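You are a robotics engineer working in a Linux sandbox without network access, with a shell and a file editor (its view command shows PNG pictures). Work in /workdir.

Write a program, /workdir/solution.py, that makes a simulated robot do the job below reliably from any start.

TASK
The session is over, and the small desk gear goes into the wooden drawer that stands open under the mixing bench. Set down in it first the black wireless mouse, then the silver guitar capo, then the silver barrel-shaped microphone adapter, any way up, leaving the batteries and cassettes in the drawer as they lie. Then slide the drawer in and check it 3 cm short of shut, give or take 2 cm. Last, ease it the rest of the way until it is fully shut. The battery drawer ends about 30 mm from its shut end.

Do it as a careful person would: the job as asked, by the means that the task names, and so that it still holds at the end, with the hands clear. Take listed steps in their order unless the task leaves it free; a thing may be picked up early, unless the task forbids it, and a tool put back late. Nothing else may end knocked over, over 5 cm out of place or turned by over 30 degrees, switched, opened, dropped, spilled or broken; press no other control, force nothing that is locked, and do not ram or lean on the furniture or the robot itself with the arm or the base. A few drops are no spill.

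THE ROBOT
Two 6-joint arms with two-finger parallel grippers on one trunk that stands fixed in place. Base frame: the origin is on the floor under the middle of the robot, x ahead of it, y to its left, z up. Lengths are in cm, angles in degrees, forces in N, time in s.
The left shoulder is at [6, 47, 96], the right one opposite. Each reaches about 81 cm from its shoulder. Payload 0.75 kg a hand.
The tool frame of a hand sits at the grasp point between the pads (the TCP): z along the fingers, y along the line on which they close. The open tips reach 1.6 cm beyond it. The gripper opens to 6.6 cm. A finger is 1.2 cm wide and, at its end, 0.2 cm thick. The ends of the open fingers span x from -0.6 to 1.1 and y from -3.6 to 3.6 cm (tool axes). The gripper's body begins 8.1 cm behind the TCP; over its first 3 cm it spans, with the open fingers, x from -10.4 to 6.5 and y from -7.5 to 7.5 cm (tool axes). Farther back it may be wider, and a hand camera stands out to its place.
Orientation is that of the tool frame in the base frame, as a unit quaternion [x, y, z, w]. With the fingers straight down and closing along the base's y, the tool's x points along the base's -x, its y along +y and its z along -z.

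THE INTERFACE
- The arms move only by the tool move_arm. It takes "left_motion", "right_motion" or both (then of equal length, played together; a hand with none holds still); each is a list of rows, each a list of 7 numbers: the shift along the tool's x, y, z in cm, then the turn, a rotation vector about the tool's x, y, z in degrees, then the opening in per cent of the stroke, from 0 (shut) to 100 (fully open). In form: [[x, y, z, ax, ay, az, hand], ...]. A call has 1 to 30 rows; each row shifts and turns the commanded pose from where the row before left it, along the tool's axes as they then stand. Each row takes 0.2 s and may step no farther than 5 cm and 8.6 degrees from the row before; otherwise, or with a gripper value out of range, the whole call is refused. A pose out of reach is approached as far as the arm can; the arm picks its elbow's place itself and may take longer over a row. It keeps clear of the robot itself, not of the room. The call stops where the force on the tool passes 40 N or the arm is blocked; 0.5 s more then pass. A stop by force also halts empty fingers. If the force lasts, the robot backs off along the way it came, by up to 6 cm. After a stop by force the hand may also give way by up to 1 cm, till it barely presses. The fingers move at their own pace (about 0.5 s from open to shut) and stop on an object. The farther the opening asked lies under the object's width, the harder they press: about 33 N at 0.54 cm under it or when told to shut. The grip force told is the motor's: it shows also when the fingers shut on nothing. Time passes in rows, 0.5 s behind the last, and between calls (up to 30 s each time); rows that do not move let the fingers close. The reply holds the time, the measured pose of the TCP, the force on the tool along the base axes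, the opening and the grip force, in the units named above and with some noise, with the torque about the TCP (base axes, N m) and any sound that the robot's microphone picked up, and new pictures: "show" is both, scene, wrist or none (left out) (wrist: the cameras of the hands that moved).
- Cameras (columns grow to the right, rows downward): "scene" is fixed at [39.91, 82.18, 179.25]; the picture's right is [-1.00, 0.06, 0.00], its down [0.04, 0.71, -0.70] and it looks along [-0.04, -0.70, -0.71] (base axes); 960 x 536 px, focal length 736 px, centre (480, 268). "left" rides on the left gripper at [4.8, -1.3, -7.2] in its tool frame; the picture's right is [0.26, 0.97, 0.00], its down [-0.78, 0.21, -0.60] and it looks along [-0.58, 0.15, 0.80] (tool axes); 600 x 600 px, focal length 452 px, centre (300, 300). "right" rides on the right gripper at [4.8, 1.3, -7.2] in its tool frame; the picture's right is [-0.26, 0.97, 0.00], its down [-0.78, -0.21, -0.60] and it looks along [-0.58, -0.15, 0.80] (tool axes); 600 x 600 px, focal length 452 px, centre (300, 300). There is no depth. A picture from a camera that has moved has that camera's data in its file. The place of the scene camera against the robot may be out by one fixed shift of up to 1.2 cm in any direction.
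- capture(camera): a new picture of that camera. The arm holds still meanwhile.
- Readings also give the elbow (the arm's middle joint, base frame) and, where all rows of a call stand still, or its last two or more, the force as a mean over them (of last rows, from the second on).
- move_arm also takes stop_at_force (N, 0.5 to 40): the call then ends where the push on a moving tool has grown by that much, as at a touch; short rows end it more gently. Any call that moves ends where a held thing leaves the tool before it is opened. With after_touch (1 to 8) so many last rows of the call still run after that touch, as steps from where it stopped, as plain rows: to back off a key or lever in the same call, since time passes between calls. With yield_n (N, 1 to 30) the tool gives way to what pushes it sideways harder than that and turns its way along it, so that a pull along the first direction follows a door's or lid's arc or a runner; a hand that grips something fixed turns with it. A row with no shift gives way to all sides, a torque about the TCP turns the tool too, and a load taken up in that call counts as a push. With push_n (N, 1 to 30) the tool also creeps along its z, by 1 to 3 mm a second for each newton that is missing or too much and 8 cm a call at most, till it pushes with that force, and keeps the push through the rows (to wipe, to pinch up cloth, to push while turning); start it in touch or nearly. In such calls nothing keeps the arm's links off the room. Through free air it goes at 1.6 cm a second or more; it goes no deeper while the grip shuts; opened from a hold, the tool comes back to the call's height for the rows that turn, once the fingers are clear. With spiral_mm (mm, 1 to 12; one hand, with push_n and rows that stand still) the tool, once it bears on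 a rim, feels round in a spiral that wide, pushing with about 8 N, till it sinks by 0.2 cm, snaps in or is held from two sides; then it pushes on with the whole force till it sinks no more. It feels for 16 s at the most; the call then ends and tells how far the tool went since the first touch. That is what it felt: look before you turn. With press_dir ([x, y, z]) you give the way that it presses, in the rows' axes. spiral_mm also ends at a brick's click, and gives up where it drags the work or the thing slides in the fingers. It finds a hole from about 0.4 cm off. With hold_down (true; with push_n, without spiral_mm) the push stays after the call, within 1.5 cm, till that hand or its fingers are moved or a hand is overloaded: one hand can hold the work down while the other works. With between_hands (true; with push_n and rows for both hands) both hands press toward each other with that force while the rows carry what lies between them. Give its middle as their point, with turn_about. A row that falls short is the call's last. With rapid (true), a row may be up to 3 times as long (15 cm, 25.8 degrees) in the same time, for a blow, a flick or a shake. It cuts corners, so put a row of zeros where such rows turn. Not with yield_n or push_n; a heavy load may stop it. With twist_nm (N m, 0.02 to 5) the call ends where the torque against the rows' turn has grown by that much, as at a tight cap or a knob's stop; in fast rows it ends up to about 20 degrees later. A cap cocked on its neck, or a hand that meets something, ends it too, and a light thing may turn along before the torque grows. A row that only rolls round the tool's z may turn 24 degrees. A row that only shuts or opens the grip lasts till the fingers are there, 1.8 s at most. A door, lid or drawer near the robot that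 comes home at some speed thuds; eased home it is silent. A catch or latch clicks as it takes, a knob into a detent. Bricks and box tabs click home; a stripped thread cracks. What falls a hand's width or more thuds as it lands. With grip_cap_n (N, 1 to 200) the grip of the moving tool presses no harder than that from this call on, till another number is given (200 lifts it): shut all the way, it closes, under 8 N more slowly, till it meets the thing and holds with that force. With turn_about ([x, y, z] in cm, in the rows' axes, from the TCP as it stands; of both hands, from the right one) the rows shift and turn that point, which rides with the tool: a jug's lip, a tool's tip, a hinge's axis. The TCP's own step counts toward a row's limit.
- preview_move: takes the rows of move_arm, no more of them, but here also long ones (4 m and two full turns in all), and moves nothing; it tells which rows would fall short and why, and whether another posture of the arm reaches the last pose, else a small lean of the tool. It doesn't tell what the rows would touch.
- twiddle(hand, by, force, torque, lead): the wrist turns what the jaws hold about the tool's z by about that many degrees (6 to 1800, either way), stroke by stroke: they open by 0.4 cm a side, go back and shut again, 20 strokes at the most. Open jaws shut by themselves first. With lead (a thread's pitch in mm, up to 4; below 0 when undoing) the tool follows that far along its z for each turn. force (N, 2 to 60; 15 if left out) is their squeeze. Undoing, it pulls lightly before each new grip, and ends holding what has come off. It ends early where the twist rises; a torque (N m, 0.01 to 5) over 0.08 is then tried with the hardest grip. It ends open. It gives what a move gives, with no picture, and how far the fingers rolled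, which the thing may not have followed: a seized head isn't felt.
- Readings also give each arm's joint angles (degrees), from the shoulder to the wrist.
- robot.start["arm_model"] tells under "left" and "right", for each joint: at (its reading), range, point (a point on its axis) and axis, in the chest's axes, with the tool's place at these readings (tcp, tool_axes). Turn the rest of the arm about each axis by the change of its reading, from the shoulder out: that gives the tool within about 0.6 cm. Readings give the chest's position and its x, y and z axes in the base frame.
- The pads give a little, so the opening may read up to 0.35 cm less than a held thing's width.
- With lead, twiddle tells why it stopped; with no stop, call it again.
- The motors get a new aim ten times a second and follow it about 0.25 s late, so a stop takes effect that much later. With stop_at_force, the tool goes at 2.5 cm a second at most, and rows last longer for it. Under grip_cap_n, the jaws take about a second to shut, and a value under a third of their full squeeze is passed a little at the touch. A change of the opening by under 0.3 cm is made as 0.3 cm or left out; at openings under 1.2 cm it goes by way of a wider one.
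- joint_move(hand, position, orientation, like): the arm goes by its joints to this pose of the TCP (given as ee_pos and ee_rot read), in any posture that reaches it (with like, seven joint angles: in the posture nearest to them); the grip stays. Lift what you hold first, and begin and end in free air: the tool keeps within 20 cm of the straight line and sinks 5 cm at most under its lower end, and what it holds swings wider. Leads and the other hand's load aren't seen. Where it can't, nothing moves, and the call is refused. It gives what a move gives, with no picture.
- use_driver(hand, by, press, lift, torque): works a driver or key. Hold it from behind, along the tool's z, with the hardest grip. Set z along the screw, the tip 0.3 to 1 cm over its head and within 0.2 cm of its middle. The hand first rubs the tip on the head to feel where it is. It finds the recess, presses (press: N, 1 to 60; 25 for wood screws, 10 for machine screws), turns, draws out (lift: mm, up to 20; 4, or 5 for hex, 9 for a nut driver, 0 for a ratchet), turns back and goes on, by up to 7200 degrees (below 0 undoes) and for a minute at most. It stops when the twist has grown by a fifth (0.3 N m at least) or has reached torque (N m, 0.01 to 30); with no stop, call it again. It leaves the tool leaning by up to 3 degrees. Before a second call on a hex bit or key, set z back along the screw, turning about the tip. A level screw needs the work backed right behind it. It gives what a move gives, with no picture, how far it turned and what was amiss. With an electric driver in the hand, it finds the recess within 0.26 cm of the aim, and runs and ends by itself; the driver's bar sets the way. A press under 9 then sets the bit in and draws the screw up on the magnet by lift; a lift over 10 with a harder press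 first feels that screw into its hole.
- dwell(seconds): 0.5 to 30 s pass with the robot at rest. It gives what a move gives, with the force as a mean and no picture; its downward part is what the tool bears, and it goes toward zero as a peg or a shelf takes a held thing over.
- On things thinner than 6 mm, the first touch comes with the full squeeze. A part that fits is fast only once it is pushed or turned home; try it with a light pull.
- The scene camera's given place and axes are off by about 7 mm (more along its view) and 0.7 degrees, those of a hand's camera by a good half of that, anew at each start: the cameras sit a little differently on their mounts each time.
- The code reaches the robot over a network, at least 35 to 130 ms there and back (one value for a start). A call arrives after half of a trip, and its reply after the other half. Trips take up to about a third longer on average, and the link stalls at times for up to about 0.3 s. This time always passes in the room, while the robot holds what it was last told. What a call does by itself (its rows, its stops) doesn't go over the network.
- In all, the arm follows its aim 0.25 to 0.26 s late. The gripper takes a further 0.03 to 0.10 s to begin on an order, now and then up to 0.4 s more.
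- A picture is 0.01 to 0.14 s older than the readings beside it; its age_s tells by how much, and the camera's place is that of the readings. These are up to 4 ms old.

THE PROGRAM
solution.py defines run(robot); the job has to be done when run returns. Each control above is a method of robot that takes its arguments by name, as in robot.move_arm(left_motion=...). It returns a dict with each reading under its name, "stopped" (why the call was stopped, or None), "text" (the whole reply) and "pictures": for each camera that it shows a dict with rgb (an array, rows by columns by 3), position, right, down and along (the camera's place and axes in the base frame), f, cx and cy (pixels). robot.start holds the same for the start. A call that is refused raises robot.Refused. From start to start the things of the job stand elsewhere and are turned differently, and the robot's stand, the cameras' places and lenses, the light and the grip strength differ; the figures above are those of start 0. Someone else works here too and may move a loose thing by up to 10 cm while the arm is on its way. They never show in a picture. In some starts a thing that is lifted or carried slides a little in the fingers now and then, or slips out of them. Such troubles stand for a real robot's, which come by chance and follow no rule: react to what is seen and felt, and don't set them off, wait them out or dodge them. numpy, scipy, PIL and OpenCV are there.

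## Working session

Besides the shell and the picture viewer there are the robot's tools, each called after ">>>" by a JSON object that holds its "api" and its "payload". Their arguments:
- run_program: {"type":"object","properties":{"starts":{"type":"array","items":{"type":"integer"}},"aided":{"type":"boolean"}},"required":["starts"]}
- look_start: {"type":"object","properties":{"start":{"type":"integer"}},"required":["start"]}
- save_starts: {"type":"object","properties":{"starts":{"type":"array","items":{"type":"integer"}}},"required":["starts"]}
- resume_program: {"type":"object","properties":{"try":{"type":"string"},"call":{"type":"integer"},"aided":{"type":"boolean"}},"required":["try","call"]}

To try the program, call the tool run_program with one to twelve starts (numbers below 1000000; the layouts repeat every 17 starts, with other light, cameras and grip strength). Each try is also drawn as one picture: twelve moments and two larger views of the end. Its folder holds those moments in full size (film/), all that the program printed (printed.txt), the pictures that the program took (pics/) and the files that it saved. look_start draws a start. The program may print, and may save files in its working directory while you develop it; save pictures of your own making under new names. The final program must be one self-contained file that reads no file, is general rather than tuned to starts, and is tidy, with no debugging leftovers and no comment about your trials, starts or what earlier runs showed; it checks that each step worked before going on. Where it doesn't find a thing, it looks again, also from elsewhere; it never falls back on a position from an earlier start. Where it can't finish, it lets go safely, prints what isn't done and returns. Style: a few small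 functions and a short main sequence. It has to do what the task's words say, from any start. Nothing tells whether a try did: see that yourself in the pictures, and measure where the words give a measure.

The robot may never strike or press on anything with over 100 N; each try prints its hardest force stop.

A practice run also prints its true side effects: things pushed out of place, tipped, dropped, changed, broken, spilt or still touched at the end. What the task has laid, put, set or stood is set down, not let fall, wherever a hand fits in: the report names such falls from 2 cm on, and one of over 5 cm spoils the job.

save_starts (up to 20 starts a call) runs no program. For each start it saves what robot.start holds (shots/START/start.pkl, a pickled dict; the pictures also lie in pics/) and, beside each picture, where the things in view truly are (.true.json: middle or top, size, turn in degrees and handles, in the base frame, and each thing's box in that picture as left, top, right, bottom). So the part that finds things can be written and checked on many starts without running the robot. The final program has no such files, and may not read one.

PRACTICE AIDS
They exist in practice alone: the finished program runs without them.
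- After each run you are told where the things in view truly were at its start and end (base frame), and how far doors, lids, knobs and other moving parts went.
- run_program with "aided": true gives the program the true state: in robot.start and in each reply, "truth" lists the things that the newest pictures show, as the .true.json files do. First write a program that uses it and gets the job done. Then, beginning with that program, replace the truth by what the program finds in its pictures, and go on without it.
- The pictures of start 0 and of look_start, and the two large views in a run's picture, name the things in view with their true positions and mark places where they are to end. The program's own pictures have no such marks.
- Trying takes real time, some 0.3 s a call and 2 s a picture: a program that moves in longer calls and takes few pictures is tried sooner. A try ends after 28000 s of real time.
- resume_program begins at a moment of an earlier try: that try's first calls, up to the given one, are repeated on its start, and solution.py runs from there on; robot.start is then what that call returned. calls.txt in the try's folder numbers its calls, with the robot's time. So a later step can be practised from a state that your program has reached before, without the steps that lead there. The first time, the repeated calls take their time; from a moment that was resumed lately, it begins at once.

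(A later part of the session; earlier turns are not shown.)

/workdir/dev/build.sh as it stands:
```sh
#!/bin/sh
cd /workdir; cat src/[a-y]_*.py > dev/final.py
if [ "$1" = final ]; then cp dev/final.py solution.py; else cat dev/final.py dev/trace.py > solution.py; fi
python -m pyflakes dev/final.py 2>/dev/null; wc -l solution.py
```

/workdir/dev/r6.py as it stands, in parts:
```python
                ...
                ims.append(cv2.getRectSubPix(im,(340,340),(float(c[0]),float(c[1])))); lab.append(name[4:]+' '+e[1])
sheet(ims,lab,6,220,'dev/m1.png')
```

>>> {"api": "run_program", "payload": {"starts": [116,117,118,119,120,121,122,123,124]}}

```text
start 116: the program ran to its end; ended at 560 s after 256 calls; force stops 1, the hardest at 40 N; side effects: none; picture: runs/022_start116/film.png
truly, at the start (base frame, cm): wireless mouse middle [70.8, 22.0, 85.5], turned 107.0 degrees; battery drawer tray top [49.8, 2.0, 71.6], turned -90.0 degrees; guitar capo middle [65.5, -6.7, 84.6], turned -129.0 degrees; microphone barrel adapter middle [55.8, -6.2, 84.9], turned -1.0 degrees; battery drawer middle [44.0, 2.0, 73.6], slid to 22.0 (shut 0.0, open 30.0); rechargeable cell middle [34.5, 3.8, 72.3], turned -81.0 degrees; rechargeable cell middle [37.9, 4.3, 72.3], turned -81.0 degrees; rechargeable cell middle [41.0, 4.0, 72.3], turned -93.0 degrees; rechargeable cell middle [44.2, 4.3, 72.3], turned -83.0 degrees; rechargeable cell middle [34.7, 11.3, 72.3], turned -90.0 degrees; rechargeable cell middle [37.9, 11.2, 72.3], turned -81.0 degrees; rechargeable cell middle [47.2, 3.8, 72.3], turned -85.0 degrees; rechargeable cell middle [41.5, 11.3, 72.3], turned -94.0 degrees; rechargeable cell middle [44.4, 11.2, 72.3], turned -99.0 degrees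; rechargeable cell middle [34.8, 17.7, 72.3], turned -94.0 degrees; rechargeable cell middle [47.9, 10.7, 72.3], turned -97.0 degrees
truly, at the end (base frame, cm): battery drawer middle [66.0, 2.0, 73.6], slid to -0.0 (shut 0.0, open 30.0); arranger keyboard octave two d key middle [38.1, -53.6, 74.3], turned to -0.0 degrees (shut 0.0, open 3.0); arranger keyboard octave two c key middle [38.7, -51.2, 74.3], turned to -0.0 degrees (shut 0.0, open 3.0); arranger keyboard octave two c sharp key middle [41.7, -52.5, 75.2], turned to -0.0 degrees (shut 0.0, open 3.0); arranger keyboard octave two d sharp key middle [41.7, -54.7, 75.2], turned to -0.0 degrees (shut 0.0, open 3.0); arranger keyboard octave two e key middle [38.7, -56.0, 74.3], turned to -0.0 degrees (shut 0.0, open 3.0); arranger keyboard pitch bend lever middle [39.0, -45.0, 74.1], turned to -0.0 degrees (shut 0.0, open 42.0); arranger keyboard octave two f key middle [38.7, -57.9, 74.3], turned to -0.0 degrees (shut 0.0, open 3.0); arranger keyboard octave two f sharp key middle [41.7, -59.2, 75.2], turned to -0.0 degrees (shut 0.0, open 3.0); arranger keyboard octave two g key middle [38.1, -60.3, 74.3], turned to -0.0 degrees (shut 0.0, open 3.0); arranger keyboard octave two g sharp key middle [41.7, -61.4, 75.2], turned to -0.0 degrees (shut 0.0, open 3.0); arranger keyboard octave two a key middle [38.1, -62.6, 74.3], turned to -0.0 degrees (shut 0.0, open 3.0); arranger keyboard octave two a sharp key middle [41.7, -63.7, 75.2], turned to -0.0 degrees (shut 0.0, open 3.0); arranger keyboard octave two b key middle [38.7, -64.9, 74.3], turned to -0.0 degrees (shut 0.0, open 3.0); arranger keyboard octave three c key middle [38.7, -66.9, 74.3], turned to -0.0 degrees (shut 0.0, open 3.0); arranger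 keyboard playback button middle [53.0, -52.3, 76.9], slid to -0.0 (shut 0.0, open 0.3)
truly, parts that move: battery drawer slides from 0 (shut) to 300 (open) mm: 220 at the start, -0 to 220 on the way, -0 at the end; arranger keyboard pitch bend lever turns from 0 (shut) to 42 (open) degrees: -0 at the start, -0 to -0 on the way, -0 at the end; arranger keyboard octave two c key turns from 0 (shut) to 3 (open) degrees: -0 at the start, -0 to -0 on the way, -0 at the end; arranger keyboard octave two c sharp key turns from 0 (shut) to 3 (open) degrees: -0 at the start, -0 to -0 on the way, -0 at the end; arranger keyboard octave two d key turns from 0 (shut) to 3 (open) degrees: -0 at the start, -0 to -0 on the way, -0 at the end; arranger keyboard octave two d sharp key turns from 0 (shut) to 3 (open) degrees: -0 at the start, -0 to -0 on the way, -0 at the end; arranger keyboard octave two e key turns from 0 (shut) to 3 (open) degrees: -0 at the start, -0 to -0 on the way, -0 at the end; arranger keyboard record button slides from 0 (shut) to 3 (open) mm: -0 at the start, -0 to -0 on the way, -0 at the end
mouse: set down in the drawer
capo: set down in the drawer
adapter: set down in the drawer
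drawer: halted 3.1 cm short of shut
drawer: shut

start 117: the program ran to its end; ended at 619 s after 285 calls; force stops 1, the hardest at 54 N; side effects: none; picture: runs/022_start117/film.png
truly, at the start (base frame, cm): wireless mouse middle [61.4, 12.2, 85.5], turned -139.0 degrees; battery drawer tray top [54.8, -13.0, 71.6], turned -90.0 degrees; guitar capo middle [61.0, -13.4, 84.6], turned 102.0 degrees; microphone barrel adapter middle [74.0, -18.5, 84.9], turned 125.0 degrees; battery drawer middle [49.0, -13.0, 73.6], slid to 22.0 (shut 0.0, open 30.0); rechargeable cell middle [39.5, -11.2, 72.3], turned -81.0 degrees; rechargeable cell middle [42.9, -10.7, 72.3], turned -81.0 degrees; rechargeable cell middle [46.0, -11.0, 72.3], turned -93.0 degrees; rechargeable cell middle [49.2, -10.7, 72.3], turned -83.0 degrees; rechargeable cell middle [39.7, -3.7, 72.3], turned -90.0 degrees; rechargeable cell middle [52.2, -11.2, 72.3], turned -85.0 degrees; rechargeable cell middle [42.9, -3.8, 72.3], turned -81.0 degrees; rechargeable cell middle [46.5, -3.7, 72.3], turned -94.0 degrees; rechargeable cell middle [49.4, -3.8, 72.3], turned -99.0 degrees; cassette middle [60.9, -25.0, 72.1], turned -88.0 degrees; rechargeable cell middle [52.9, -4.3, 72.3], turned -97.0 degrees
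truly, at the end (base frame, cm): wireless mouse middle [71.7, -26.6, 73.1], turned -149.0 degrees; microphone barrel adapter middle [73.4, -19.0, 72.5], turned 149.0 degrees; battery drawer middle [71.0, -13.0, 73.6], slid to -0.0 (shut 0.0, open 30.0); arranger keyboard pitch bend lever middle [44.0, -60.0, 74.1], turned to -0.0 degrees (shut 0.0, open 42.0); arranger keyboard octave two c key middle [43.7, -66.2, 74.3], turned to -0.0 degrees (shut 0.0, open 3.0); arranger keyboard octave two d key middle [43.1, -68.6, 74.3], turned to -0.0 degrees (shut 0.0, open 3.0); arranger keyboard octave two c sharp key middle [46.7, -67.5, 75.2], turned to -0.0 degrees (shut 0.0, open 3.0); keyboard volume knob middle [58.0, -56.0, 77.4], turned to 135.0 degrees (shut 0.0, open 270.0); arranger keyboard octave two d sharp key middle [46.7, -69.7, 75.2], turned to -0.0 degrees (shut 0.0, open 3.0); arranger keyboard octave two e key middle [43.7, -71.0, 74.3], turned to -0.0 degrees (shut 0.0, open 3.0); arranger keyboard octave two f key middle [43.7, -72.9, 74.3], turned to -0.0 degrees (shut 0.0, open 3.0); arranger keyboard record button middle [58.0, -62.5, 76.9], slid to -0.0 (shut 0.0, open 0.3); arranger keyboard octave two f sharp key middle [46.7, -74.2, 75.2], turned to -0.0 degrees (shut 0.0, open 3.0); arranger keyboard octave two g key middle [43.1, -75.3, 74.3], turned to -0.0 degrees (shut 0.0, open 3.0); arranger keyboard playback button middle [58.0, -67.3, 76.9], slid to -0.0 (shut 0.0, open 0.3)
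truly, parts that move: battery drawer slides from 0 (shut) to 300 (open) mm: 220 at the start, -0 to 220 on the way, -0 at the end; arranger keyboard pitch bend lever turns from 0 (shut) to 42 (open) degrees: -0 at the start, -0 to -0 on the way, -0 at the end; arranger keyboard octave two c key turns from 0 (shut) to 3 (open) degrees: -0 at the start, -0 to -0 on the way, -0 at the end; arranger keyboard octave two d key turns from 0 (shut) to 3 (open) degrees: -0 at the start, -0 to -0 on the way, -0 at the end; arranger keyboard octave two c sharp key turns from 0 (shut) to 3 (open) degrees: -0 at the start, -0 to -0 on the way, -0 at the end; arranger keyboard octave two d sharp key turns from 0 (shut) to 3 (open) degrees: -0 at the start, -0 to -0 on the way, -0 at the end; arranger keyboard octave two e key turns from 0 (shut) to 3 (open) degrees: -0 at the start, -0 to -0 on the way, -0 at the end; arranger keyboard octave two f key turns from 0 (shut) to 3 (open) degrees: -0 at the start, -0 to -0 on the way, -0 at the end
mouse: set down in the drawer
capo: set down in the drawer
adapter: set down in the drawer
drawer: halted 3.2 cm short of shut
drawer: shut

start 118: the program ran to its end; ended at 575 s after 277 calls; force stops 0; side effects: none; picture: runs/022_start118/film.png
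truly, at the start (base frame, cm): wireless mouse middle [58.8, 2.1, 85.5], turned -93.0 degrees; battery drawer tray top [49.8, -18.0, 71.6], turned -90.0 degrees; guitar capo middle [56.9, -29.5, 84.6], turned -64.0 degrees; microphone barrel adapter middle [65.7, -18.5, 84.9], turned 39.0 degrees; battery drawer middle [44.0, -18.0, 73.6], slid to 22.0 (shut 0.0, open 30.0); rechargeable cell middle [34.5, -16.2, 72.3], turned -81.0 degrees; rechargeable cell middle [37.9, -15.7, 72.3], turned -81.0 degrees; rechargeable cell middle [41.0, -16.0, 72.3], turned -93.0 degrees; adapter drawer middle [66.0, 72.0, 73.6], slid to 0.0 (shut 0.0, open 30.0); rechargeable cell middle [44.2, -15.7, 72.3], turned -83.0 degrees; rechargeable cell middle [47.2, -16.2, 72.3], turned -85.0 degrees; cassette middle [55.9, -30.0, 72.1], turned -88.0 degrees; rechargeable cell middle [34.7, -8.7, 72.3], turned -90.0 degrees; rechargeable cell middle [37.9, -8.8, 72.3], turned -81.0 degrees
truly, at the end (base frame, cm): battery drawer middle [66.0, -18.0, 73.6], slid to -0.0 (shut 0.0, open 30.0); arranger keyboard pitch bend lever middle [39.0, -65.0, 74.1], turned to -0.0 degrees (shut 0.0, open 42.0); keyboard volume knob middle [53.0, -61.0, 77.4], turned to 135.0 degrees (shut 0.0, open 270.0); arranger keyboard octave two c key middle [38.7, -71.2, 74.3], turned to -0.0 degrees (shut 0.0, open 3.0); arranger keyboard octave two c sharp key middle [41.7, -72.5, 75.2], turned to -0.0 degrees (shut 0.0, open 3.0); arranger keyboard octave two d key middle [38.1, -73.6, 74.3], turned to -0.0 degrees (shut 0.0, open 3.0); arranger keyboard record button middle [53.0, -67.5, 76.9], slid to -0.0 (shut 0.0, open 0.3); arranger keyboard octave two d sharp key middle [41.7, -74.7,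 75.2], turned to -0.0 degrees (shut 0.0, open 3.0); arranger keyboard octave two e key middle [38.7, -76.0, 74.3], turned to -0.0 degrees (shut 0.0, open 3.0); arranger keyboard octave two f key middle [38.7, -77.9, 74.3], turned to -0.0 degrees (shut 0.0, open 3.0); arranger keyboard playback button middle [53.0, -72.3, 76.9], slid to -0.0 (shut 0.0, open 0.3); arranger keyboard power button middle [60.0, -61.0, 76.9], slid to -0.0 (shut 0.0, open 0.3)
truly, parts that move: battery drawer slides from 0 (shut) to 300 (open) mm: 220 at the start, -0 to 220 on the way, -0 at the end; adapter drawer slides from 0 (shut) to 300 (open) mm: 0 at the start, 0 to 0 on the way, 0 at the end; arranger keyboard pitch bend lever turns from 0 (shut) to 42 (open) degrees: -0 at the start, -0 to -0 on the way, -0 at the end; arranger keyboard octave two c key turns from 0 (shut) to 3 (open) degrees: -0 at the start, -0 to -0 on the way, -0 at the end; arranger keyboard octave two c sharp key turns from 0 (shut) to 3 (open) degrees: -0 at the start, -0 to -0 on the way, -0 at the end; arranger keyboard octave two d key turns from 0 (shut) to 3 (open) degrees: -0 at the start, -0 to -0 on the way, -0 at the end; arranger keyboard record button slides from 0 (shut) to 3 (open) mm: -0 at the start, -0 to -0 on the way, -0 at the end; arranger keyboard octave two d sharp key turns from 0 (shut) to 3 (open) degrees: -0 at the start, -0 to -0 on the way, -0 at the end
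mouse: set down in the drawer
capo: it no longer seems to lie there; looking again
capo: it slipped out of the fingers; looking again
capo: set down in the drawer
adapter: set down in the drawer
drawer: halted 3.5 cm short of shut
drawer: shut

start 119: the program ran to its end; ended at 391 s after 158 calls; force stops 1, the hardest at 40 N; side effects: mouse was dropped, not set down; wireless mouse was let fall 10 cm into its place; picture: runs/022_start119/film.png
truly, at the start (base frame, cm): wireless mouse middle [60.1, 19.6, 85.5], turned 148.0 degrees; battery drawer tray top [49.8, -8.0, 71.6], turned -90.0 degrees; guitar capo middle [64.0, -11.7, 84.6], turned 72.0 degrees; microphone barrel adapter middle [66.6, -20.2, 84.9], turned -169.0 degrees; battery drawer middle [44.0, -8.0, 73.6], slid to 22.0 (shut 0.0, open 30.0); rechargeable cell middle [34.5, -6.2, 72.3], turned -81.0 degrees; rechargeable cell middle [37.9, -5.7, 72.3], turned -81.0 degrees; rechargeable cell middle [34.7, 1.3, 72.3], turned -90.0 degrees; rechargeable cell middle [41.0, -6.0, 72.3], turned -93.0 degrees; rechargeable cell middle [37.9, 1.2, 72.3], turned -81.0 degrees; rechargeable cell middle [44.2, -5.7, 72.3], turned -83.0 degrees; rechargeable cell middle [41.5, 1.3, 72.3], turned -94.0 degrees; rechargeable cell middle [34.8, 7.7, 72.3], turned -94.0 degrees; rechargeable cell middle [47.2, -6.2, 72.3], turned -85.0 degrees; rechargeable cell middle [44.4, 1.2, 72.3], turned -99.0 degrees; adapter drawer middle [66.1, 82.0, 73.6], slid to 0.0 (shut 0.0, open 30.0)
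truly, at the end (base frame, cm): wireless mouse middle [42.5, 1.9, 74.5], turned 106.0 degrees; battery drawer tray top [49.8, -8.0, 71.6], turned -90.0 degrees; guitar capo middle [64.0, -11.7, 84.6], turned 72.0 degrees; microphone barrel adapter middle [66.6, -20.2, 84.9], turned -169.0 degrees; battery drawer middle [44.0, -8.0, 73.6], slid to 22.0 (shut 0.0, open 30.0); arranger keyboard pitch bend lever middle [39.0, -55.0, 74.1], turned to -0.0 degrees (shut 0.0, open 42.0); arranger keyboard octave two c key middle [38.7, -61.2, 74.3], turned to -0.0 degrees (shut 0.0, open 3.0); arranger keyboard octave two c sharp key middle [41.7, -62.5, 75.2], turned to -0.0 degrees (shut 0.0, open 3.0); arranger keyboard octave two d key middle [38.1, -63.6, 74.3], turned to -0.0 degrees (shut 0.0, open 3.0); arranger keyboard octave two d sharp key middle [41.7, -64.7, 75.2], turned to -0.0 degrees (shut 0.0, open 3.0); arranger keyboard octave two e key middle [38.7, -66.0, 74.3], turned to -0.0 degrees (shut 0.0, open 3.0); keyboard volume knob middle [53.0, -51.0, 77.4], turned to 135.0 degrees (shut 0.0, open 270.0); arranger keyboard octave two f key middle [38.7, -67.9, 74.3], turned to -0.0 degrees (shut 0.0, open 3.0); arranger keyboard record button middle [53.0, -57.5, 76.9], slid to -0.0 (shut 0.0, open 0.3); arranger keyboard octave two f sharp key middle [41.7, -69.2, 75.2], turned to -0.0 degrees (shut 0.0, open 3.0); arranger keyboard octave two g key middle [38.1, -70.3, 74.3], turned to -0.0 degrees (shut 0.0, open 3.0)
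truly, parts that move: battery drawer slides from 0 (shut) to 300 (open) mm: 220 at the start, 220 to 220 on the way, 220 at the end; adapter drawer slides from 0 (shut) to 300 (open) mm: 0 at the start, 0 to 0 on the way, 0 at the end; arranger keyboard pitch bend lever turns from 0 (shut) to 42 (open) degrees: -0 at the start, -0 to -0 on the way, -0 at the end; arranger keyboard octave two c key turns from 0 (shut) to 3 (open) degrees: -0 at the start, -0 to -0 on the way, -0 at the end; arranger keyboard octave two c sharp key turns from 0 (shut) to 3 (open) degrees: -0 at the start, -0 to -0 on the way, -0 at the end; arranger keyboard octave two d sharp key turns from 0 (shut) to 3 (open) degrees: -0 at the start, -0 to -0 on the way, -0 at the end; arranger keyboard octave two f key turns from 0 (shut) to 3 (open) degrees: -0 at the start, -0 to -0 on the way, -0 at the end; arranger keyboard octave two f sharp key turns from 0 (shut) to 3 (open) degrees: -0 at the start, -0 to -0 on the way, -0 at the end
mouse: it slipped out of the fingers; looking again
Stopped: the mouse is not to be seen. Not done: stowing the mouse, stowing the capo, stowing the adapter, checking the drawer, shutting the drawer.

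start 120: the program ran to its end; ended at 460 s after 207 calls; force stops 0; side effects: capo was dropped, not set down; guitar capo was let fall 16 cm into its place; picture: runs/022_start120/film.png
truly, at the start (base frame, cm): wireless mouse middle [74.9, 28.6, 85.5], turned 114.0 degrees; battery drawer tray top [54.8, 7.0, 71.6], turned -90.0 degrees; guitar capo middle [59.7, 8.2, 84.6], turned 177.0 degrees; microphone barrel adapter middle [61.1, -15.1, 84.9], turned 52.0 degrees; battery drawer middle [49.0, 7.0, 73.6], slid to 22.0 (shut 0.0, open 30.0); rechargeable cell middle [39.7, 16.3, 72.3], turned -90.0 degrees; rechargeable cell middle [39.8, 22.8, 72.3], turned -94.0 degrees; rechargeable cell middle [42.9, 16.2, 72.3], turned -81.0 degrees; rechargeable cell middle [39.5, 8.8, 72.3], turned -81.0 degrees; rechargeable cell middle [43.2, 23.2, 72.3], turned -101.0 degrees; rechargeable cell middle [42.9, 9.3, 72.3], turned -81.0 degrees; rechargeable cell middle [46.5, 16.3, 72.3], turned -94.0 degrees; rechargeable cell middle [46.4, 23.0, 72.3], turned -85.0 degrees; rechargeable cell middle [46.0, 9.0, 72.3], turned -93.0 degrees; rechargeable cell middle [49.4, 16.2, 72.3], turned -99.0 degrees; rechargeable cell middle [49.7, 22.9, 72.3], turned -81.0 degrees
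truly, at the end (base frame, cm): wireless mouse middle [48.8, -5.2, 73.1], turned 62.0 degrees; battery drawer tray top [54.8, 7.0, 71.6], turned -90.0 degrees; guitar capo middle [52.3, 7.9, 73.1], turned -13.0 degrees; microphone barrel adapter middle [61.1, -15.1, 84.9], turned 52.0 degrees; battery drawer middle [49.0, 7.0, 73.6], slid to 22.0 (shut 0.0, open 30.0); arranger keyboard octave two d key middle [43.1, -48.6, 74.3], turned to -0.0 degrees (shut 0.0, open 3.0); arranger keyboard octave two e key middle [43.7, -51.0, 74.3], turned to -0.0 degrees (shut 0.0, open 3.0); arranger keyboard octave two f key middle [43.7, -52.9, 74.3], turned to -0.0 degrees (shut 0.0, open 3.0); arranger keyboard octave two g key middle [43.1, -55.3, 74.3], turned to -0.0 degrees (shut 0.0, open 3.0); arranger keyboard octave two c key middle [43.7, -46.2, 74.3], turned to -0.0 degrees (shut 0.0, open 3.0); arranger keyboard octave two a key middle [43.1, -57.5, 74.3], turned to -0.0 degrees (shut 0.0, open 3.0); arranger keyboard octave two d sharp key middle [46.7, -49.7, 75.2], turned to -0.0 degrees (shut 0.0, open 3.0); arranger keyboard octave two c sharp key middle [46.7, -47.5, 75.2], turned to -0.0 degrees (shut 0.0, open 3.0); arranger keyboard octave two f sharp key middle [46.7, -54.2, 75.2], turned to -0.0 degrees (shut 0.0, open 3.0); arranger keyboard octave two g sharp key middle [46.7, -56.4, 75.2], turned to -0.0 degrees (shut 0.0, open 3.0); arranger keyboard octave two b key middle [43.7, -59.9, 74.3], turned to -0.0 degrees (shut 0.0, open 3.0)
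truly, parts that move: battery drawer slides from 0 (shut) to 300 (open) mm: 220 at the start, 220 to 220 on the way, 220 at the end; arranger keyboard pitch bend lever turns from 0 (shut) to 42 (open) degrees: -0 at the start, -0 to -0 on the way, -0 at the end; keyboard volume knob turns from 0 (shut) to 270 (open) degrees: 135 at the start, 135 to 135 on the way, 135 at the end; arranger keyboard octave two d key turns from 0 (shut) to 3 (open) degrees: -0 at the start, -0 to -0 on the way, -0 at the end; arranger keyboard octave two c key turns from 0 (shut) to 3 (open) degrees: -0 at the start, -0 to -0 on the way, -0 at the end; arranger keyboard octave two e key turns from 0 (shut) to 3 (open) degrees: -0 at the start, -0 to -0 on the way, -0 at the end; arranger keyboard octave two c sharp key turns from 0 (shut) to 3 (open) degrees: -0 at the start, -0 to -0 on the way, -0 at the end; arranger keyboard octave two f key turns from 0 (shut) to 3 (open) degrees: -0 at the start, -0 to -0 on the way, -0 at the end
mouse: set down in the drawer
capo: it slipped out of the fingers; looking again
Stopped: the capo is not to be seen. Not done: stowing the capo, stowing the adapter, checking the drawer, shutting the drawer.

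start 121: the program ran to its end; ended at 551 s after 264 calls; force stops 1, the hardest at 48 N; side effects: none; picture: runs/022_start121/film.png
truly, at the start (base frame, cm): wireless mouse middle [59.4, 16.9, 85.5], turned -87.0 degrees; battery drawer tray top [49.8, 12.0, 71.6], turned -90.0 degrees; guitar capo middle [68.5, 16.7, 84.6], turned -97.0 degrees; microphone barrel adapter middle [60.1, -7.8, 84.9], turned 156.0 degrees; battery drawer middle [44.0, 12.0, 73.6], slid to 22.0 (shut 0.0, open 30.0); rechargeable cell middle [34.8, 27.8, 72.3], turned -94.0 degrees; rechargeable cell middle [38.2, 28.2, 72.3], turned -101.0 degrees; rechargeable cell middle [41.4, 28.0, 72.3], turned -85.0 degrees; rechargeable cell middle [34.7, 21.3, 72.3], turned -90.0 degrees; rechargeable cell middle [37.9, 21.2, 72.3], turned -81.0 degrees; rechargeable cell middle [44.7, 27.9, 72.3], turned -81.0 degrees; rechargeable cell middle [41.5, 21.3, 72.3], turned -94.0 degrees; rechargeable cell middle [44.4, 21.2, 72.3], turned -99.0 degrees; rechargeable cell middle [47.8, 27.8, 72.3], turned -82.0 degrees; rechargeable cell middle [37.9, 14.3, 72.3], turned -81.0 degrees; rechargeable cell middle [34.5, 13.8, 72.3], turned -81.0 degrees
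truly, at the end (base frame, cm): battery drawer middle [66.0, 12.0, 73.6], slid to -0.0 (shut 0.0, open 30.0); arranger keyboard octave two g key middle [38.1, -50.3, 74.3], turned to -0.0 degrees (shut 0.0, open 3.0); arranger keyboard octave two a key middle [38.1, -52.5, 74.3], turned to -0.0 degrees (shut 0.0, open 3.0); arranger keyboard octave two f key middle [38.7, -47.9, 74.3], turned to -0.0 degrees (shut 0.0, open 3.0); arranger keyboard octave two g sharp key middle [41.7, -51.4, 75.2], turned to -0.0 degrees (shut 0.0, open 3.0); arranger keyboard octave two f sharp key middle [41.7, -49.2, 75.2], turned to -0.0 degrees (shut 0.0, open 3.0); arranger keyboard octave two a sharp key middle [41.7, -53.7, 75.2], turned to -0.0 degrees (shut 0.0, open 3.0); mini keyboard octave three f key middle [43.6, -65.7, 79.3], turned to -0.0 degrees (shut 0.0, open 3.0); arranger keyboard octave two b key middle [38.7, -54.9, 74.3], turned to -0.0 degrees (shut 0.0, open 3.0); arranger keyboard octave two e key middle [38.7, -46.0, 74.3], turned to -0.0 degrees (shut 0.0, open 3.0); arranger keyboard octave three c key middle [38.7, -56.9, 74.3], turned to -0.0 degrees (shut 0.0, open 3.0); arranger keyboard octave two d key middle [38.1, -43.6, 74.3], turned to -0.0 degrees (shut 0.0, open 3.0); arranger keyboard octave two d sharp key middle [41.7, -44.7, 75.2], turned to -0.0 degrees (shut 0.0, open 3.0); mini keyboard octave three f sharp key middle [45.5, -66.7, 80.1], turned to -0.0 degrees (shut 0.0, open 3.0); arranger keyboard octave three d key middle [38.1, -59.2, 74.3], turned to -0.0 degrees (shut 0.0, open 3.0); arranger keyboard octave three c sharp key middle [41.7, -58.1, 75.2], turned to -0.0 degrees (shut 0.0, open 3.0)
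truly, parts that move: battery drawer slides from 0 (shut) to 300 (open) mm: 220 at the start, -0 to 220 on the way, -0 at the end; arranger keyboard pitch bend lever turns from 0 (shut) to 42 (open) degrees: -0 at the start, -0 to -0 on the way, -0 at the end; recorder record button slides from 0 (shut) to 3 (open) mm: -0 at the start, -0 to -0 on the way, -0 at the end; recorder play button slides from 0 (shut) to 3 (open) mm: -0 at the start, -0 to -0 on the way, -0 at the end; arranger keyboard octave two f key turns from 0 (shut) to 3 (open) degrees: -0 at the start, -0 to -0 on the way, -0 at the end; arranger keyboard octave two f sharp key turns from 0 (shut) to 3 (open) degrees: -0 at the start, -0 to -0 on the way, -0 at the end; arranger keyboard octave two g sharp key turns from 0 (shut) to 3 (open) degrees: -0 at the start, -0 to -0 on the way, -0 at the end; arranger keyboard octave two a sharp key turns from 0 (shut) to 3 (open) degrees: -0 at the start, -0 to -0 on the way, -0 at the end
mouse: set down in the drawer
capo: it no longer seems to lie there; looking again
capo: set down in the drawer
adapter: set down in the drawer
drawer: halted 3.2 cm short of shut
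drawer: shut

start 122: the program ran to its end; ended at 544 s after 252 calls; force stops 1, the hardest at 40 N; side effects: none; picture: runs/022_start122/film.png
truly, at the start (base frame, cm): wireless mouse middle [60.1, 26.8, 85.5], turned 100.0 degrees; battery drawer tray top [49.8, 2.0, 71.6], turned -90.0 degrees; guitar capo middle [66.3, -7.6, 84.6], turned -168.0 degrees; microphone barrel adapter middle [52.9, -0.4, 84.9], turned -159.0 degrees; battery drawer middle [44.0, 2.0, 73.6], slid to 22.0 (shut 0.0, open 30.0); rechargeable cell middle [34.5, 3.8, 72.3], turned -81.0 degrees; rechargeable cell middle [37.9, 4.3, 72.3], turned -81.0 degrees; rechargeable cell middle [41.0, 4.0, 72.3], turned -93.0 degrees; rechargeable cell middle [44.2, 4.3, 72.3], turned -83.0 degrees; rechargeable cell middle [47.2, 3.8, 72.3], turned -85.0 degrees; cassette middle [55.9, -10.0, 72.1], turned -88.0 degrees; rechargeable cell middle [34.7, 11.3, 72.3], turned -90.0 degrees; rechargeable cell middle [37.9, 11.2, 72.3], turned -81.0 degrees; rechargeable cell middle [41.5, 11.3, 72.3], turned -94.0 degrees; rechargeable cell middle [44.4, 11.2, 72.3], turned -99.0 degrees; cassette middle [55.7, 2.4, 72.1], turned -90.0 degrees
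truly, at the end (base frame, cm): battery drawer middle [66.0, 2.0, 73.6], slid to -0.0 (shut 0.0, open 30.0); arranger keyboard octave two d key middle [38.1, -53.6, 74.3], turned to -0.0 degrees (shut 0.0, open 3.0); arranger keyboard octave two c key middle [38.7, -51.2, 74.3], turned to -0.0 degrees (shut 0.0, open 3.0); arranger keyboard octave two c sharp key middle [41.7, -52.5, 75.2], turned to -0.0 degrees (shut 0.0, open 3.0); arranger keyboard octave two e key middle [38.7, -56.0, 74.3], turned to -0.0 degrees (shut 0.0, open 3.0); arranger keyboard octave two d sharp key middle [41.7, -54.7, 75.2], turned to -0.0 degrees (shut 0.0, open 3.0); arranger keyboard pitch bend lever middle [39.0, -45.0, 74.1], turned to -0.0 degrees (shut 0.0, open 42.0); arranger keyboard octave two f key middle [38.7, -57.9, 74.3], turned to -0.0 degrees (shut 0.0, open 3.0); arranger keyboard octave two g key middle [38.1, -60.3, 74.3], turned to -0.0 degrees (shut 0.0, open 3.0); arranger keyboard octave two f sharp key middle [41.7, -59.2, 75.2], turned to -0.0 degrees (shut 0.0, open 3.0); arranger keyboard octave two a key middle [38.1, -62.5, 74.3], turned to -0.0 degrees (shut 0.0, open 3.0); arranger keyboard octave two g sharp key middle [41.7, -61.4, 75.2], turned to -0.0 degrees (shut 0.0, open 3.0); arranger keyboard octave two a sharp key middle [41.7, -63.7, 75.2], turned to -0.0 degrees (shut 0.0, open 3.0); arranger keyboard octave two b key middle [38.7, -64.9, 74.3], turned to -0.0 degrees (shut 0.0, open 3.0); arranger keyboard octave three c key middle [38.7, -66.9, 74.3], turned to -0.0 degrees (shut 0.0, open 3.0); arranger keyboard playback button middle [53.0, -52.3, 76.9], slid to -0.0 (shut 0.0, open 0.3)
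truly, parts that move: battery drawer slides from 0 (shut) to 300 (open) mm: 220 at the start, -0 to 220 on the way, -0 at the end; arranger keyboard octave two d key turns from 0 (shut) to 3 (open) degrees: -0 at the start, -0 to -0 on the way, -0 at the end; arranger keyboard octave two c key turns from 0 (shut) to 3 (open) degrees: -0 at the start, -0 to -0 on the way, -0 at the end; arranger keyboard octave two c sharp key turns from 0 (shut) to 3 (open) degrees: -0 at the start, -0 to -0 on the way, -0 at the end; arranger keyboard octave two d sharp key turns from 0 (shut) to 3 (open) degrees: -0 at the start, -0 to -0 on the way, -0 at the end; arranger keyboard octave two e key turns from 0 (shut) to 3 (open) degrees: -0 at the start, -0 to -0 on the way, -0 at the end; arranger keyboard octave two f key turns from 0 (shut) to 3 (open) degrees: -0 at the start, -0 to -0 on the way, -0 at the end; arranger keyboard pitch bend lever turns from 0 (shut) to 42 (open) degrees: -0 at the start, -0 to -0 on the way, -0 at the end
mouse: set down in the drawer
capo: set down in the drawer
adapter: set down in the drawer
drawer: halted 3.4 cm short of shut
drawer: shut

start 123: the program ran to its end; ended at 662 s after 320 calls; force stops 0; side effects: none; picture: runs/022_start123/film.png
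truly, at the start (base frame, cm): wireless mouse middle [62.3, 7.5, 85.5], turned 76.0 degrees; battery drawer tray top [49.8, -18.0, 71.6], turned -90.0 degrees; guitar capo middle [63.7, -18.0, 84.6], turned 126.0 degrees; microphone barrel adapter middle [59.3, -35.9, 84.9], turned -52.0 degrees; battery drawer middle [44.0, -18.0, 73.6], slid to 22.0 (shut 0.0, open 30.0); rechargeable cell middle [34.5, -16.2, 72.3], turned -81.0 degrees; rechargeable cell middle [37.9, -15.7, 72.3], turned -81.0 degrees; rechargeable cell middle [41.0, -16.0, 72.3], turned -93.0 degrees; rechargeable cell middle [44.2, -15.7, 72.3], turned -83.0 degrees; rechargeable cell middle [47.2, -16.2, 72.3], turned -85.0 degrees; cassette middle [55.9, -30.0, 72.1], turned -88.0 degrees; rechargeable cell middle [37.9, -8.8, 72.3], turned -81.0 degrees; rechargeable cell middle [41.5, -8.7, 72.3], turned -94.0 degrees; rechargeable cell middle [44.4, -8.8, 72.3], turned -99.0 degrees; adapter drawer middle [66.0, 72.0, 73.6], slid to 0.0 (shut 0.0, open 30.0); cassette middle [55.7, -17.6, 72.1], turned -90.0 degrees
truly, at the end (base frame, cm): battery drawer middle [66.0, -18.0, 73.6], slid to -0.0 (shut 0.0, open 30.0); arranger keyboard pitch bend lever middle [39.0, -65.0, 74.1], turned to -0.0 degrees (shut 0.0, open 42.0); keyboard volume knob middle [53.0, -61.0, 77.4], turned to 135.0 degrees (shut 0.0, open 270.0); arranger keyboard octave two c key middle [38.7, -71.2, 74.3], turned to -0.0 degrees (shut 0.0, open 3.0); arranger keyboard octave two c sharp key middle [41.7, -72.5, 75.2], turned to -0.0 degrees (shut 0.0, open 3.0); arranger keyboard octave two d key middle [38.1, -73.6, 74.3], turned to -0.0 degrees (shut 0.0, open 3.0); arranger keyboard record button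 middle [53.0, -67.5, 76.9], slid to -0.0 (shut 0.0, open 0.3); arranger keyboard octave two d sharp key middle [41.7, -74.7, 75.2], turned to -0.0 degrees (shut 0.0, open 3.0); arranger keyboard octave two e key middle [38.7, -76.0, 74.3], turned to -0.0 degrees (shut 0.0, open 3.0); arranger keyboard octave two f key middle [38.7, -77.9, 74.3], turned to -0.0 degrees (shut 0.0, open 3.0); arranger keyboard power button middle [60.0, -61.0, 76.9], slid to -0.0 (shut 0.0, open 0.3); arranger keyboard octave two f sharp key middle [41.7, -79.2, 75.2], turned to -0.0 degrees (shut 0.0, open 3.0)
truly, parts that move: battery drawer slides from 0 (shut) to 300 (open) mm: 220 at the start, -0 to 220 on the way, -0 at the end; adapter drawer slides from 0 (shut) to 300 (open) mm: 0 at the start, 0 to 0 on the way, 0 at the end; keyboard volume knob turns from 0 (shut) to 270 (open) degrees: 135 at the start, 135 to 135 on the way, 135 at the end; drums channel fader slides from 0 (shut) to 60 (open) mm: 0 at the start, 0 to 0 on the way, 0 at the end; tape channel fader slides from 0 (shut) to 60 (open) mm: 0 at the start, 0 to 0 on the way, 0 at the end; keys channel fader slides from 0 (shut) to 60 (open) mm: 0 at the start, 0 to 0 on the way, 0 at the end; phono channel fader slides from 0 (shut) to 60 (open) mm: 0 at the start, 0 to 0 on the way, 0 at the end; mic channel fader slides from 0 (shut) to 60 (open) mm: 0 at the start, 0 to 0 on the way, 0 at the end
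mouse: set down in the drawer
capo: set down in the drawer
adapter: set down in the drawer
drawer: halted 3.2 cm short of shut
drawer: shut

start 124: the program ran to its end; ended at 542 s after 254 calls; force stops 0; side effects: none; picture: runs/022_start124/film.png
truly, at the start (base frame, cm): wireless mouse middle [64.5, 27.3, 85.5], turned 81.0 degrees; battery drawer tray top [49.8, 2.0, 71.6], turned -90.0 degrees; guitar capo middle [59.7, -4.9, 84.6], turned -137.0 degrees; microphone barrel adapter middle [67.7, -14.8, 84.9], turned -112.0 degrees; battery drawer middle [44.0, 2.0, 73.6], slid to 22.0 (shut 0.0, open 30.0); rechargeable cell middle [34.5, 3.8, 72.3], turned -81.0 degrees; rechargeable cell middle [37.9, 4.3, 72.3], turned -81.0 degrees; rechargeable cell middle [41.0, 4.0, 72.3], turned -93.0 degrees; rechargeable cell middle [44.2, 4.3, 72.3], turned -83.0 degrees; rechargeable cell middle [47.2, 3.8, 72.3], turned -85.0 degrees; cassette middle [55.9, -10.1, 72.1], turned -88.0 degrees; rechargeable cell middle [34.7, 11.3, 72.3], turned -90.0 degrees; rechargeable cell middle [37.9, 11.2, 72.3], turned -81.0 degrees; rechargeable cell middle [41.5, 11.3, 72.3], turned -94.0 degrees; rechargeable cell middle [44.4, 11.2, 72.3], turned -99.0 degrees; cassette middle [55.7, 2.4, 72.1], turned -90.0 degrees
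truly, at the end (base frame, cm): battery drawer middle [66.0, 2.0, 73.6], slid to -0.0 (shut 0.0, open 30.0); arranger keyboard octave two d key middle [38.1, -53.6, 74.3], turned to -0.0 degrees (shut 0.0, open 3.0); arranger keyboard octave two c key middle [38.7, -51.2, 74.3], turned to -0.0 degrees (shut 0.0, open 3.0); arranger keyboard octave two c sharp key middle [41.7, -52.5, 75.2], turned to -0.0 degrees (shut 0.0, open 3.0); arranger keyboard octave two e key middle [38.7, -56.0, 74.3], turned to -0.0 degrees (shut 0.0, open 3.0); arranger keyboard octave two d sharp key middle [41.7, -54.7, 75.2], turned to -0.0 degrees (shut 0.0, open 3.0); arranger keyboard pitch bend lever middle [39.0, -45.0, 74.1], turned to -0.0 degrees (shut 0.0, open 42.0); arranger keyboard octave two f key middle [38.7, -57.9, 74.3], turned to -0.0 degrees (shut 0.0, open 3.0); arranger keyboard octave two g key middle [38.1, -60.3, 74.3], turned to -0.0 degrees (shut 0.0, open 3.0); arranger keyboard octave two f sharp key middle [41.7, -59.2, 75.2], turned to -0.0 degrees (shut 0.0, open 3.0); arranger keyboard octave two g sharp key middle [41.7, -61.4, 75.2], turned to -0.0 degrees (shut 0.0, open 3.0); arranger keyboard octave two a key middle [38.1, -62.6, 74.3], turned to -0.0 degrees (shut 0.0, open 3.0); arranger keyboard octave two a sharp key middle [41.7, -63.7, 75.2], turned to -0.0 degrees (shut 0.0, open 3.0); arranger keyboard octave two b key middle [38.7, -64.9, 74.3], turned to -0.0 degrees (shut 0.0, open 3.0); arranger keyboard octave three c key middle [38.7, -66.9, 74.3], turned to -0.0 degrees (shut 0.0, open 3.0); arranger keyboard playback button middle [53.0, -52.3, 76.9], slid to -0.0 (shut 0.0, open 0.3)
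truly, parts that move: battery drawer slides from 0 (shut) to 300 (open) mm: 220 at the start, -0 to 220 on the way, -0 at the end; keyboard volume knob turns from 0 (shut) to 270 (open) degrees: 135 at the start, 135 to 135 on the way, 135 at the end; arranger keyboard transpose button slides from 0 (shut) to 3 (open) mm: -0 at the start, -0 to -0 on the way, -0 at the end; arranger keyboard power button slides from 0 (shut) to 3 (open) mm: -0 at the start, -0 to -0 on the way, -0 at the end; tone channel fader slides from 0 (shut) to 60 (open) mm: 0 at the start, 0 to 0 on the way, 0 at the end; phono channel fader slides from 0 (shut) to 60 (open) mm: 0 at the start, 0 to 0 on the way, 0 at the end; recorder record button slides from 0 (shut) to 3 (open) mm: -0 at the start, -0 to -0 on the way, -0 at the end; arranger keyboard octave two d key turns from 0 (shut) to 3 (open) degrees: -0 at the start, -0 to -0 on the way, -0 at the end
mouse: set down in the drawer
capo: set down in the drawer
adapter: set down in the drawer
drawer: halted 3.3 cm short of shut
drawer: shut
```

```bash
cd /workdir && dev/build.sh && ls runs/022_start119/film runs/022_start120/film | tr '\n' ' '; python - <<'E'
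import cv2,numpy as np,glob
rows=[]
for r in ('022_start119','022_start120'):
    fs=sorted(glob.glob(f'runs/{r}/film/*.png'))
    a=[]
    for f in [fs[i] for i in ((5,6,11) if '119' in r else (7,8,11))]:
        im=cv2.imread(f); im=cv2.resize(im,(480,int(480*im.shape[0]/im.shape[1])),interpolation=cv2.INTER_AREA); im=(255*(im/255)**0.7).astype(np.uint8)
        cv2.putText(im,r[-3:]+' '+f.split('/')[-1],(5,20),0,0.6,(0,255,255),2); a.append(im)
    rows.append(np.hstack(a))
cv2.imwrite('dev/m1.png',np.vstack(rows))
E
```

```text
1172 solution.py
runs/022_start119/film: 00_0s.png 01_25s.png 02_49s.png 03_70s.png 04_94s.png 05_141s.png 06_166s.png 07_204s.png 08_249s.png 09_294s.png 10_345s.png 11_391s.png  runs/022_start120/film: 00_0s.png 01_18s.png 02_50s.png 03_70s.png 04_95s.png 05_150s.png 06_178s.png 07_224s.png 08_267s.png 09_320s.png 10_398s.png 11_460s.png 
```

View /workdir/dev/m1.png

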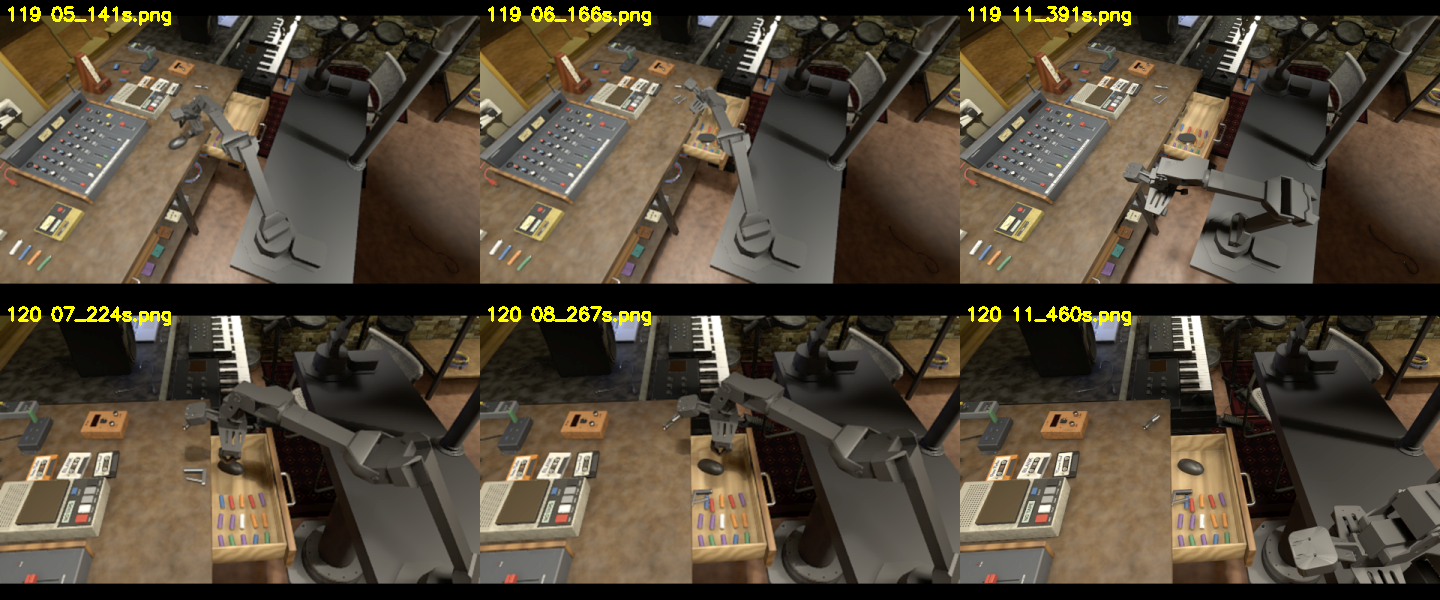

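>>> {"api": "run_program", "payload": {"starts": [119,120], "aided": true}}

```text
start 119: the program ran to its end; ended at 567 s after 262 calls; force stops 0; side effects: none; picture: runs/023_start119/film.png
truly, at the start (base frame, cm): wireless mouse middle [60.1, 19.6, 85.5], turned 148.0 degrees; battery drawer tray top [49.8, -8.0, 71.6], turned -90.0 degrees; guitar capo middle [64.0, -11.7, 84.6], turned 72.0 degrees; microphone barrel adapter middle [66.6, -20.2, 84.9], turned -169.0 degrees; battery drawer middle [44.0, -8.0, 73.6], slid to 22.0 (shut 0.0, open 30.0); rechargeable cell middle [34.5, -6.2, 72.3], turned -81.0 degrees; rechargeable cell middle [37.9, -5.7, 72.3], turned -81.0 degrees; rechargeable cell middle [34.7, 1.3, 72.3], turned -90.0 degrees; rechargeable cell middle [41.0, -6.0, 72.3], turned -93.0 degrees; rechargeable cell middle [37.9, 1.2, 72.3], turned -81.0 degrees; rechargeable cell middle [44.2, -5.7, 72.3], turned -83.0 degrees; rechargeable cell middle [41.5, 1.3, 72.3], turned -94.0 degrees; rechargeable cell middle [34.8, 7.7, 72.3], turned -94.0 degrees; rechargeable cell middle [47.2, -6.2, 72.3], turned -85.0 degrees; rechargeable cell middle [44.4, 1.2, 72.3], turned -99.0 degrees; adapter drawer middle [66.1, 82.0, 73.6], slid to 0.0 (shut 0.0, open 30.0)
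truly, at the end (base frame, cm): wireless mouse middle [63.0, -14.5, 73.1], turned 45.0 degrees; guitar capo middle [59.0, -20.1, 72.2], turned 180.0 degrees; microphone barrel adapter middle [67.4, -23.7, 72.5], turned 142.0 degrees; battery drawer middle [66.0, -8.0, 73.6], slid to -0.0 (shut 0.0, open 30.0); arranger keyboard pitch bend lever middle [39.0, -55.0, 74.1], turned to -0.0 degrees (shut 0.0, open 42.0); arranger keyboard octave two c key middle [38.7, -61.2, 74.3], turned to -0.0 degrees (shut 0.0, open 3.0); arranger keyboard octave two c sharp key middle [41.7, -62.5, 75.2], turned to -0.0 degrees (shut 0.0, open 3.0); arranger keyboard octave two d key middle [38.1, -63.6, 74.3], turned to -0.0 degrees (shut 0.0, open 3.0); arranger keyboard octave two d sharp key middle [41.7, -64.7, 75.2], turned to -0.0 degrees (shut 0.0, open 3.0); arranger keyboard octave two e key middle [38.7, -66.0, 74.3], turned to -0.0 degrees (shut 0.0, open 3.0); keyboard volume knob middle [53.0, -51.0, 77.4], turned to 135.0 degrees (shut 0.0, open 270.0); arranger keyboard octave two f key middle [38.7, -67.9, 74.3], turned to -0.0 degrees (shut 0.0, open 3.0); arranger keyboard record button middle [53.0, -57.5, 76.9], slid to -0.0 (shut 0.0, open 0.3); arranger keyboard octave two f sharp key middle [41.7, -69.2, 75.2], turned to -0.0 degrees (shut 0.0, open 3.0); arranger keyboard octave two g key middle [38.1, -70.3, 74.3], turned to -0.0 degrees (shut 0.0, open 3.0); arranger keyboard playback button middle [53.0, -62.3, 76.9], slid to -0.0 (shut 0.0, open 0.3)
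truly, parts that move: battery drawer slides from 0 (shut) to 300 (open) mm: 220 at the start, -0 to 220 on the way, -0 at the end; adapter drawer slides from 0 (shut) to 300 (open) mm: 0 at the start, 0 to 0 on the way, 0 at the end; arranger keyboard pitch bend lever turns from 0 (shut) to 42 (open) degrees: -0 at the start, -0 to -0 on the way, -0 at the end; arranger keyboard octave two c key turns from 0 (shut) to 3 (open) degrees: -0 at the start, -0 to -0 on the way, -0 at the end; arranger keyboard octave two c sharp key turns from 0 (shut) to 3 (open) degrees: -0 at the start, -0 to -0 on the way, -0 at the end; arranger keyboard octave two d sharp key turns from 0 (shut) to 3 (open) degrees: -0 at the start, -0 to -0 on the way, -0 at the end; arranger keyboard octave two f key turns from 0 (shut) to 3 (open) degrees: -0 at the start, -0 to -0 on the way, -0 at the end; arranger keyboard octave two f sharp key turns from 0 (shut) to 3 (open) degrees: -0 at the start, -0 to -0 on the way, -0 at the end
mouse: it no longer seems to lie there; looking again
mouse: set down in the drawer
capo: set down in the drawer
adapter: set down in the drawer
drawer: halted 3.4 cm short of shut
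drawer: shut

start 120: the program ran to its end; ended at 552 s after 254 calls; force stops 3, the hardest at 52 N; side effects: none; picture: runs/023_start120/film.png
truly, at the start (base frame, cm): wireless mouse middle [74.9, 28.6, 85.5], turned 114.0 degrees; battery drawer tray top [54.8, 7.0, 71.6], turned -90.0 degrees; guitar capo middle [59.7, 8.2, 84.6], turned 177.0 degrees; microphone barrel adapter middle [61.1, -15.1, 84.9], turned 52.0 degrees; battery drawer middle [49.0, 7.0, 73.6], slid to 22.0 (shut 0.0, open 30.0); rechargeable cell middle [39.7, 16.3, 72.3], turned -90.0 degrees; rechargeable cell middle [39.8, 22.8, 72.3], turned -94.0 degrees; rechargeable cell middle [42.9, 16.2, 72.3], turned -81.0 degrees; rechargeable cell middle [39.5, 8.8, 72.3], turned -81.0 degrees; rechargeable cell middle [43.2, 23.2, 72.3], turned -101.0 degrees; rechargeable cell middle [42.9, 9.3, 72.3], turned -81.0 degrees; rechargeable cell middle [46.5, 16.3, 72.3], turned -94.0 degrees; rechargeable cell middle [46.4, 23.0, 72.3], turned -85.0 degrees; rechargeable cell middle [46.0, 9.0, 72.3], turned -93.0 degrees; rechargeable cell middle [49.4, 16.2, 72.3], turned -99.0 degrees; rechargeable cell middle [49.7, 22.9, 72.3], turned -81.0 degrees
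truly, at the end (base frame, cm): battery drawer middle [71.0, 7.0, 73.6], slid to -0.0 (shut 0.0, open 30.0); arranger keyboard octave two d key middle [43.1, -48.6, 74.3], turned to -0.0 degrees (shut 0.0, open 3.0); arranger keyboard octave two e key middle [43.7, -51.0, 74.3], turned to -0.0 degrees (shut 0.0, open 3.0); arranger keyboard octave two g key middle [43.1, -55.3, 74.3], turned to -0.0 degrees (shut 0.0, open 3.0); arranger keyboard octave two f key middle [43.7, -52.9, 74.3], turned to -0.0 degrees (shut 0.0, open 3.0); arranger keyboard octave two c key middle [43.7, -46.2, 74.3], turned to -0.0 degrees (shut 0.0, open 3.0); arranger keyboard octave two a key middle [43.1, -57.5, 74.3], turned to -0.0 degrees (shut 0.0, open 3.0); arranger keyboard octave two d sharp key middle [46.7, -49.7, 75.2], turned to -0.0 degrees (shut 0.0, open 3.0); arranger keyboard octave two c sharp key middle [46.7, -47.5, 75.2], turned to -0.0 degrees (shut 0.0, open 3.0); arranger keyboard octave two f sharp key middle [46.7, -54.2, 75.2], turned to -0.0 degrees (shut 0.0, open 3.0); arranger keyboard octave two g sharp key middle [46.7, -56.4, 75.2], turned to -0.0 degrees (shut 0.0, open 3.0); arranger keyboard octave two b key middle [43.7, -59.9, 74.3], turned to -0.0 degrees (shut 0.0, open 3.0); arranger keyboard octave two a sharp key middle [46.7, -58.7, 75.2], turned to -0.0 degrees (shut 0.0, open 3.0); arranger keyboard octave three c key middle [43.7, -61.9, 74.3], turned to -0.0 degrees (shut 0.0, open 3.0); arranger keyboard pitch bend lever middle [44.0, -40.0, 74.1], turned to -0.0 degrees (shut 0.0, open 42.0); arranger keyboard octave three d key middle [43.1, -64.2, 74.3], turned to -0.0 degrees (shut 0.0, open 3.0)
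truly, parts that move: battery drawer slides from 0 (shut) to 300 (open) mm: 220 at the start, -0 to 220 on the way, -0 at the end; arranger keyboard pitch bend lever turns from 0 (shut) to 42 (open) degrees: -0 at the start, -0 to -0 on the way, -0 at the end; keyboard volume knob turns from 0 (shut) to 270 (open) degrees: 135 at the start, 135 to 135 on the way, 135 at the end; arranger keyboard octave two d key turns from 0 (shut) to 3 (open) degrees: -0 at the start, -0 to -0 on the way, -0 at the end; arranger keyboard octave two c key turns from 0 (shut) to 3 (open) degrees: -0 at the start, -0 to -0 on the way, -0 at the end; arranger keyboard octave two e key turns from 0 (shut) to 3 (open) degrees: -0 at the start, -0 to -0 on the way, -0 at the end; arranger keyboard octave two c sharp key turns from 0 (shut) to 3 (open) degrees: -0 at the start, -0 to -0 on the way, -0 at the end; arranger keyboard octave two f key turns from 0 (shut) to 3 (open) degrees: -0 at the start, -0 to -0 on the way, -0 at the end
mouse: it no longer seems to lie there; looking again
mouse: set down in the drawer
capo: set down in the drawer
adapter: set down in the drawer
drawer: halted 3.2 cm short of shut
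drawer: shut
```

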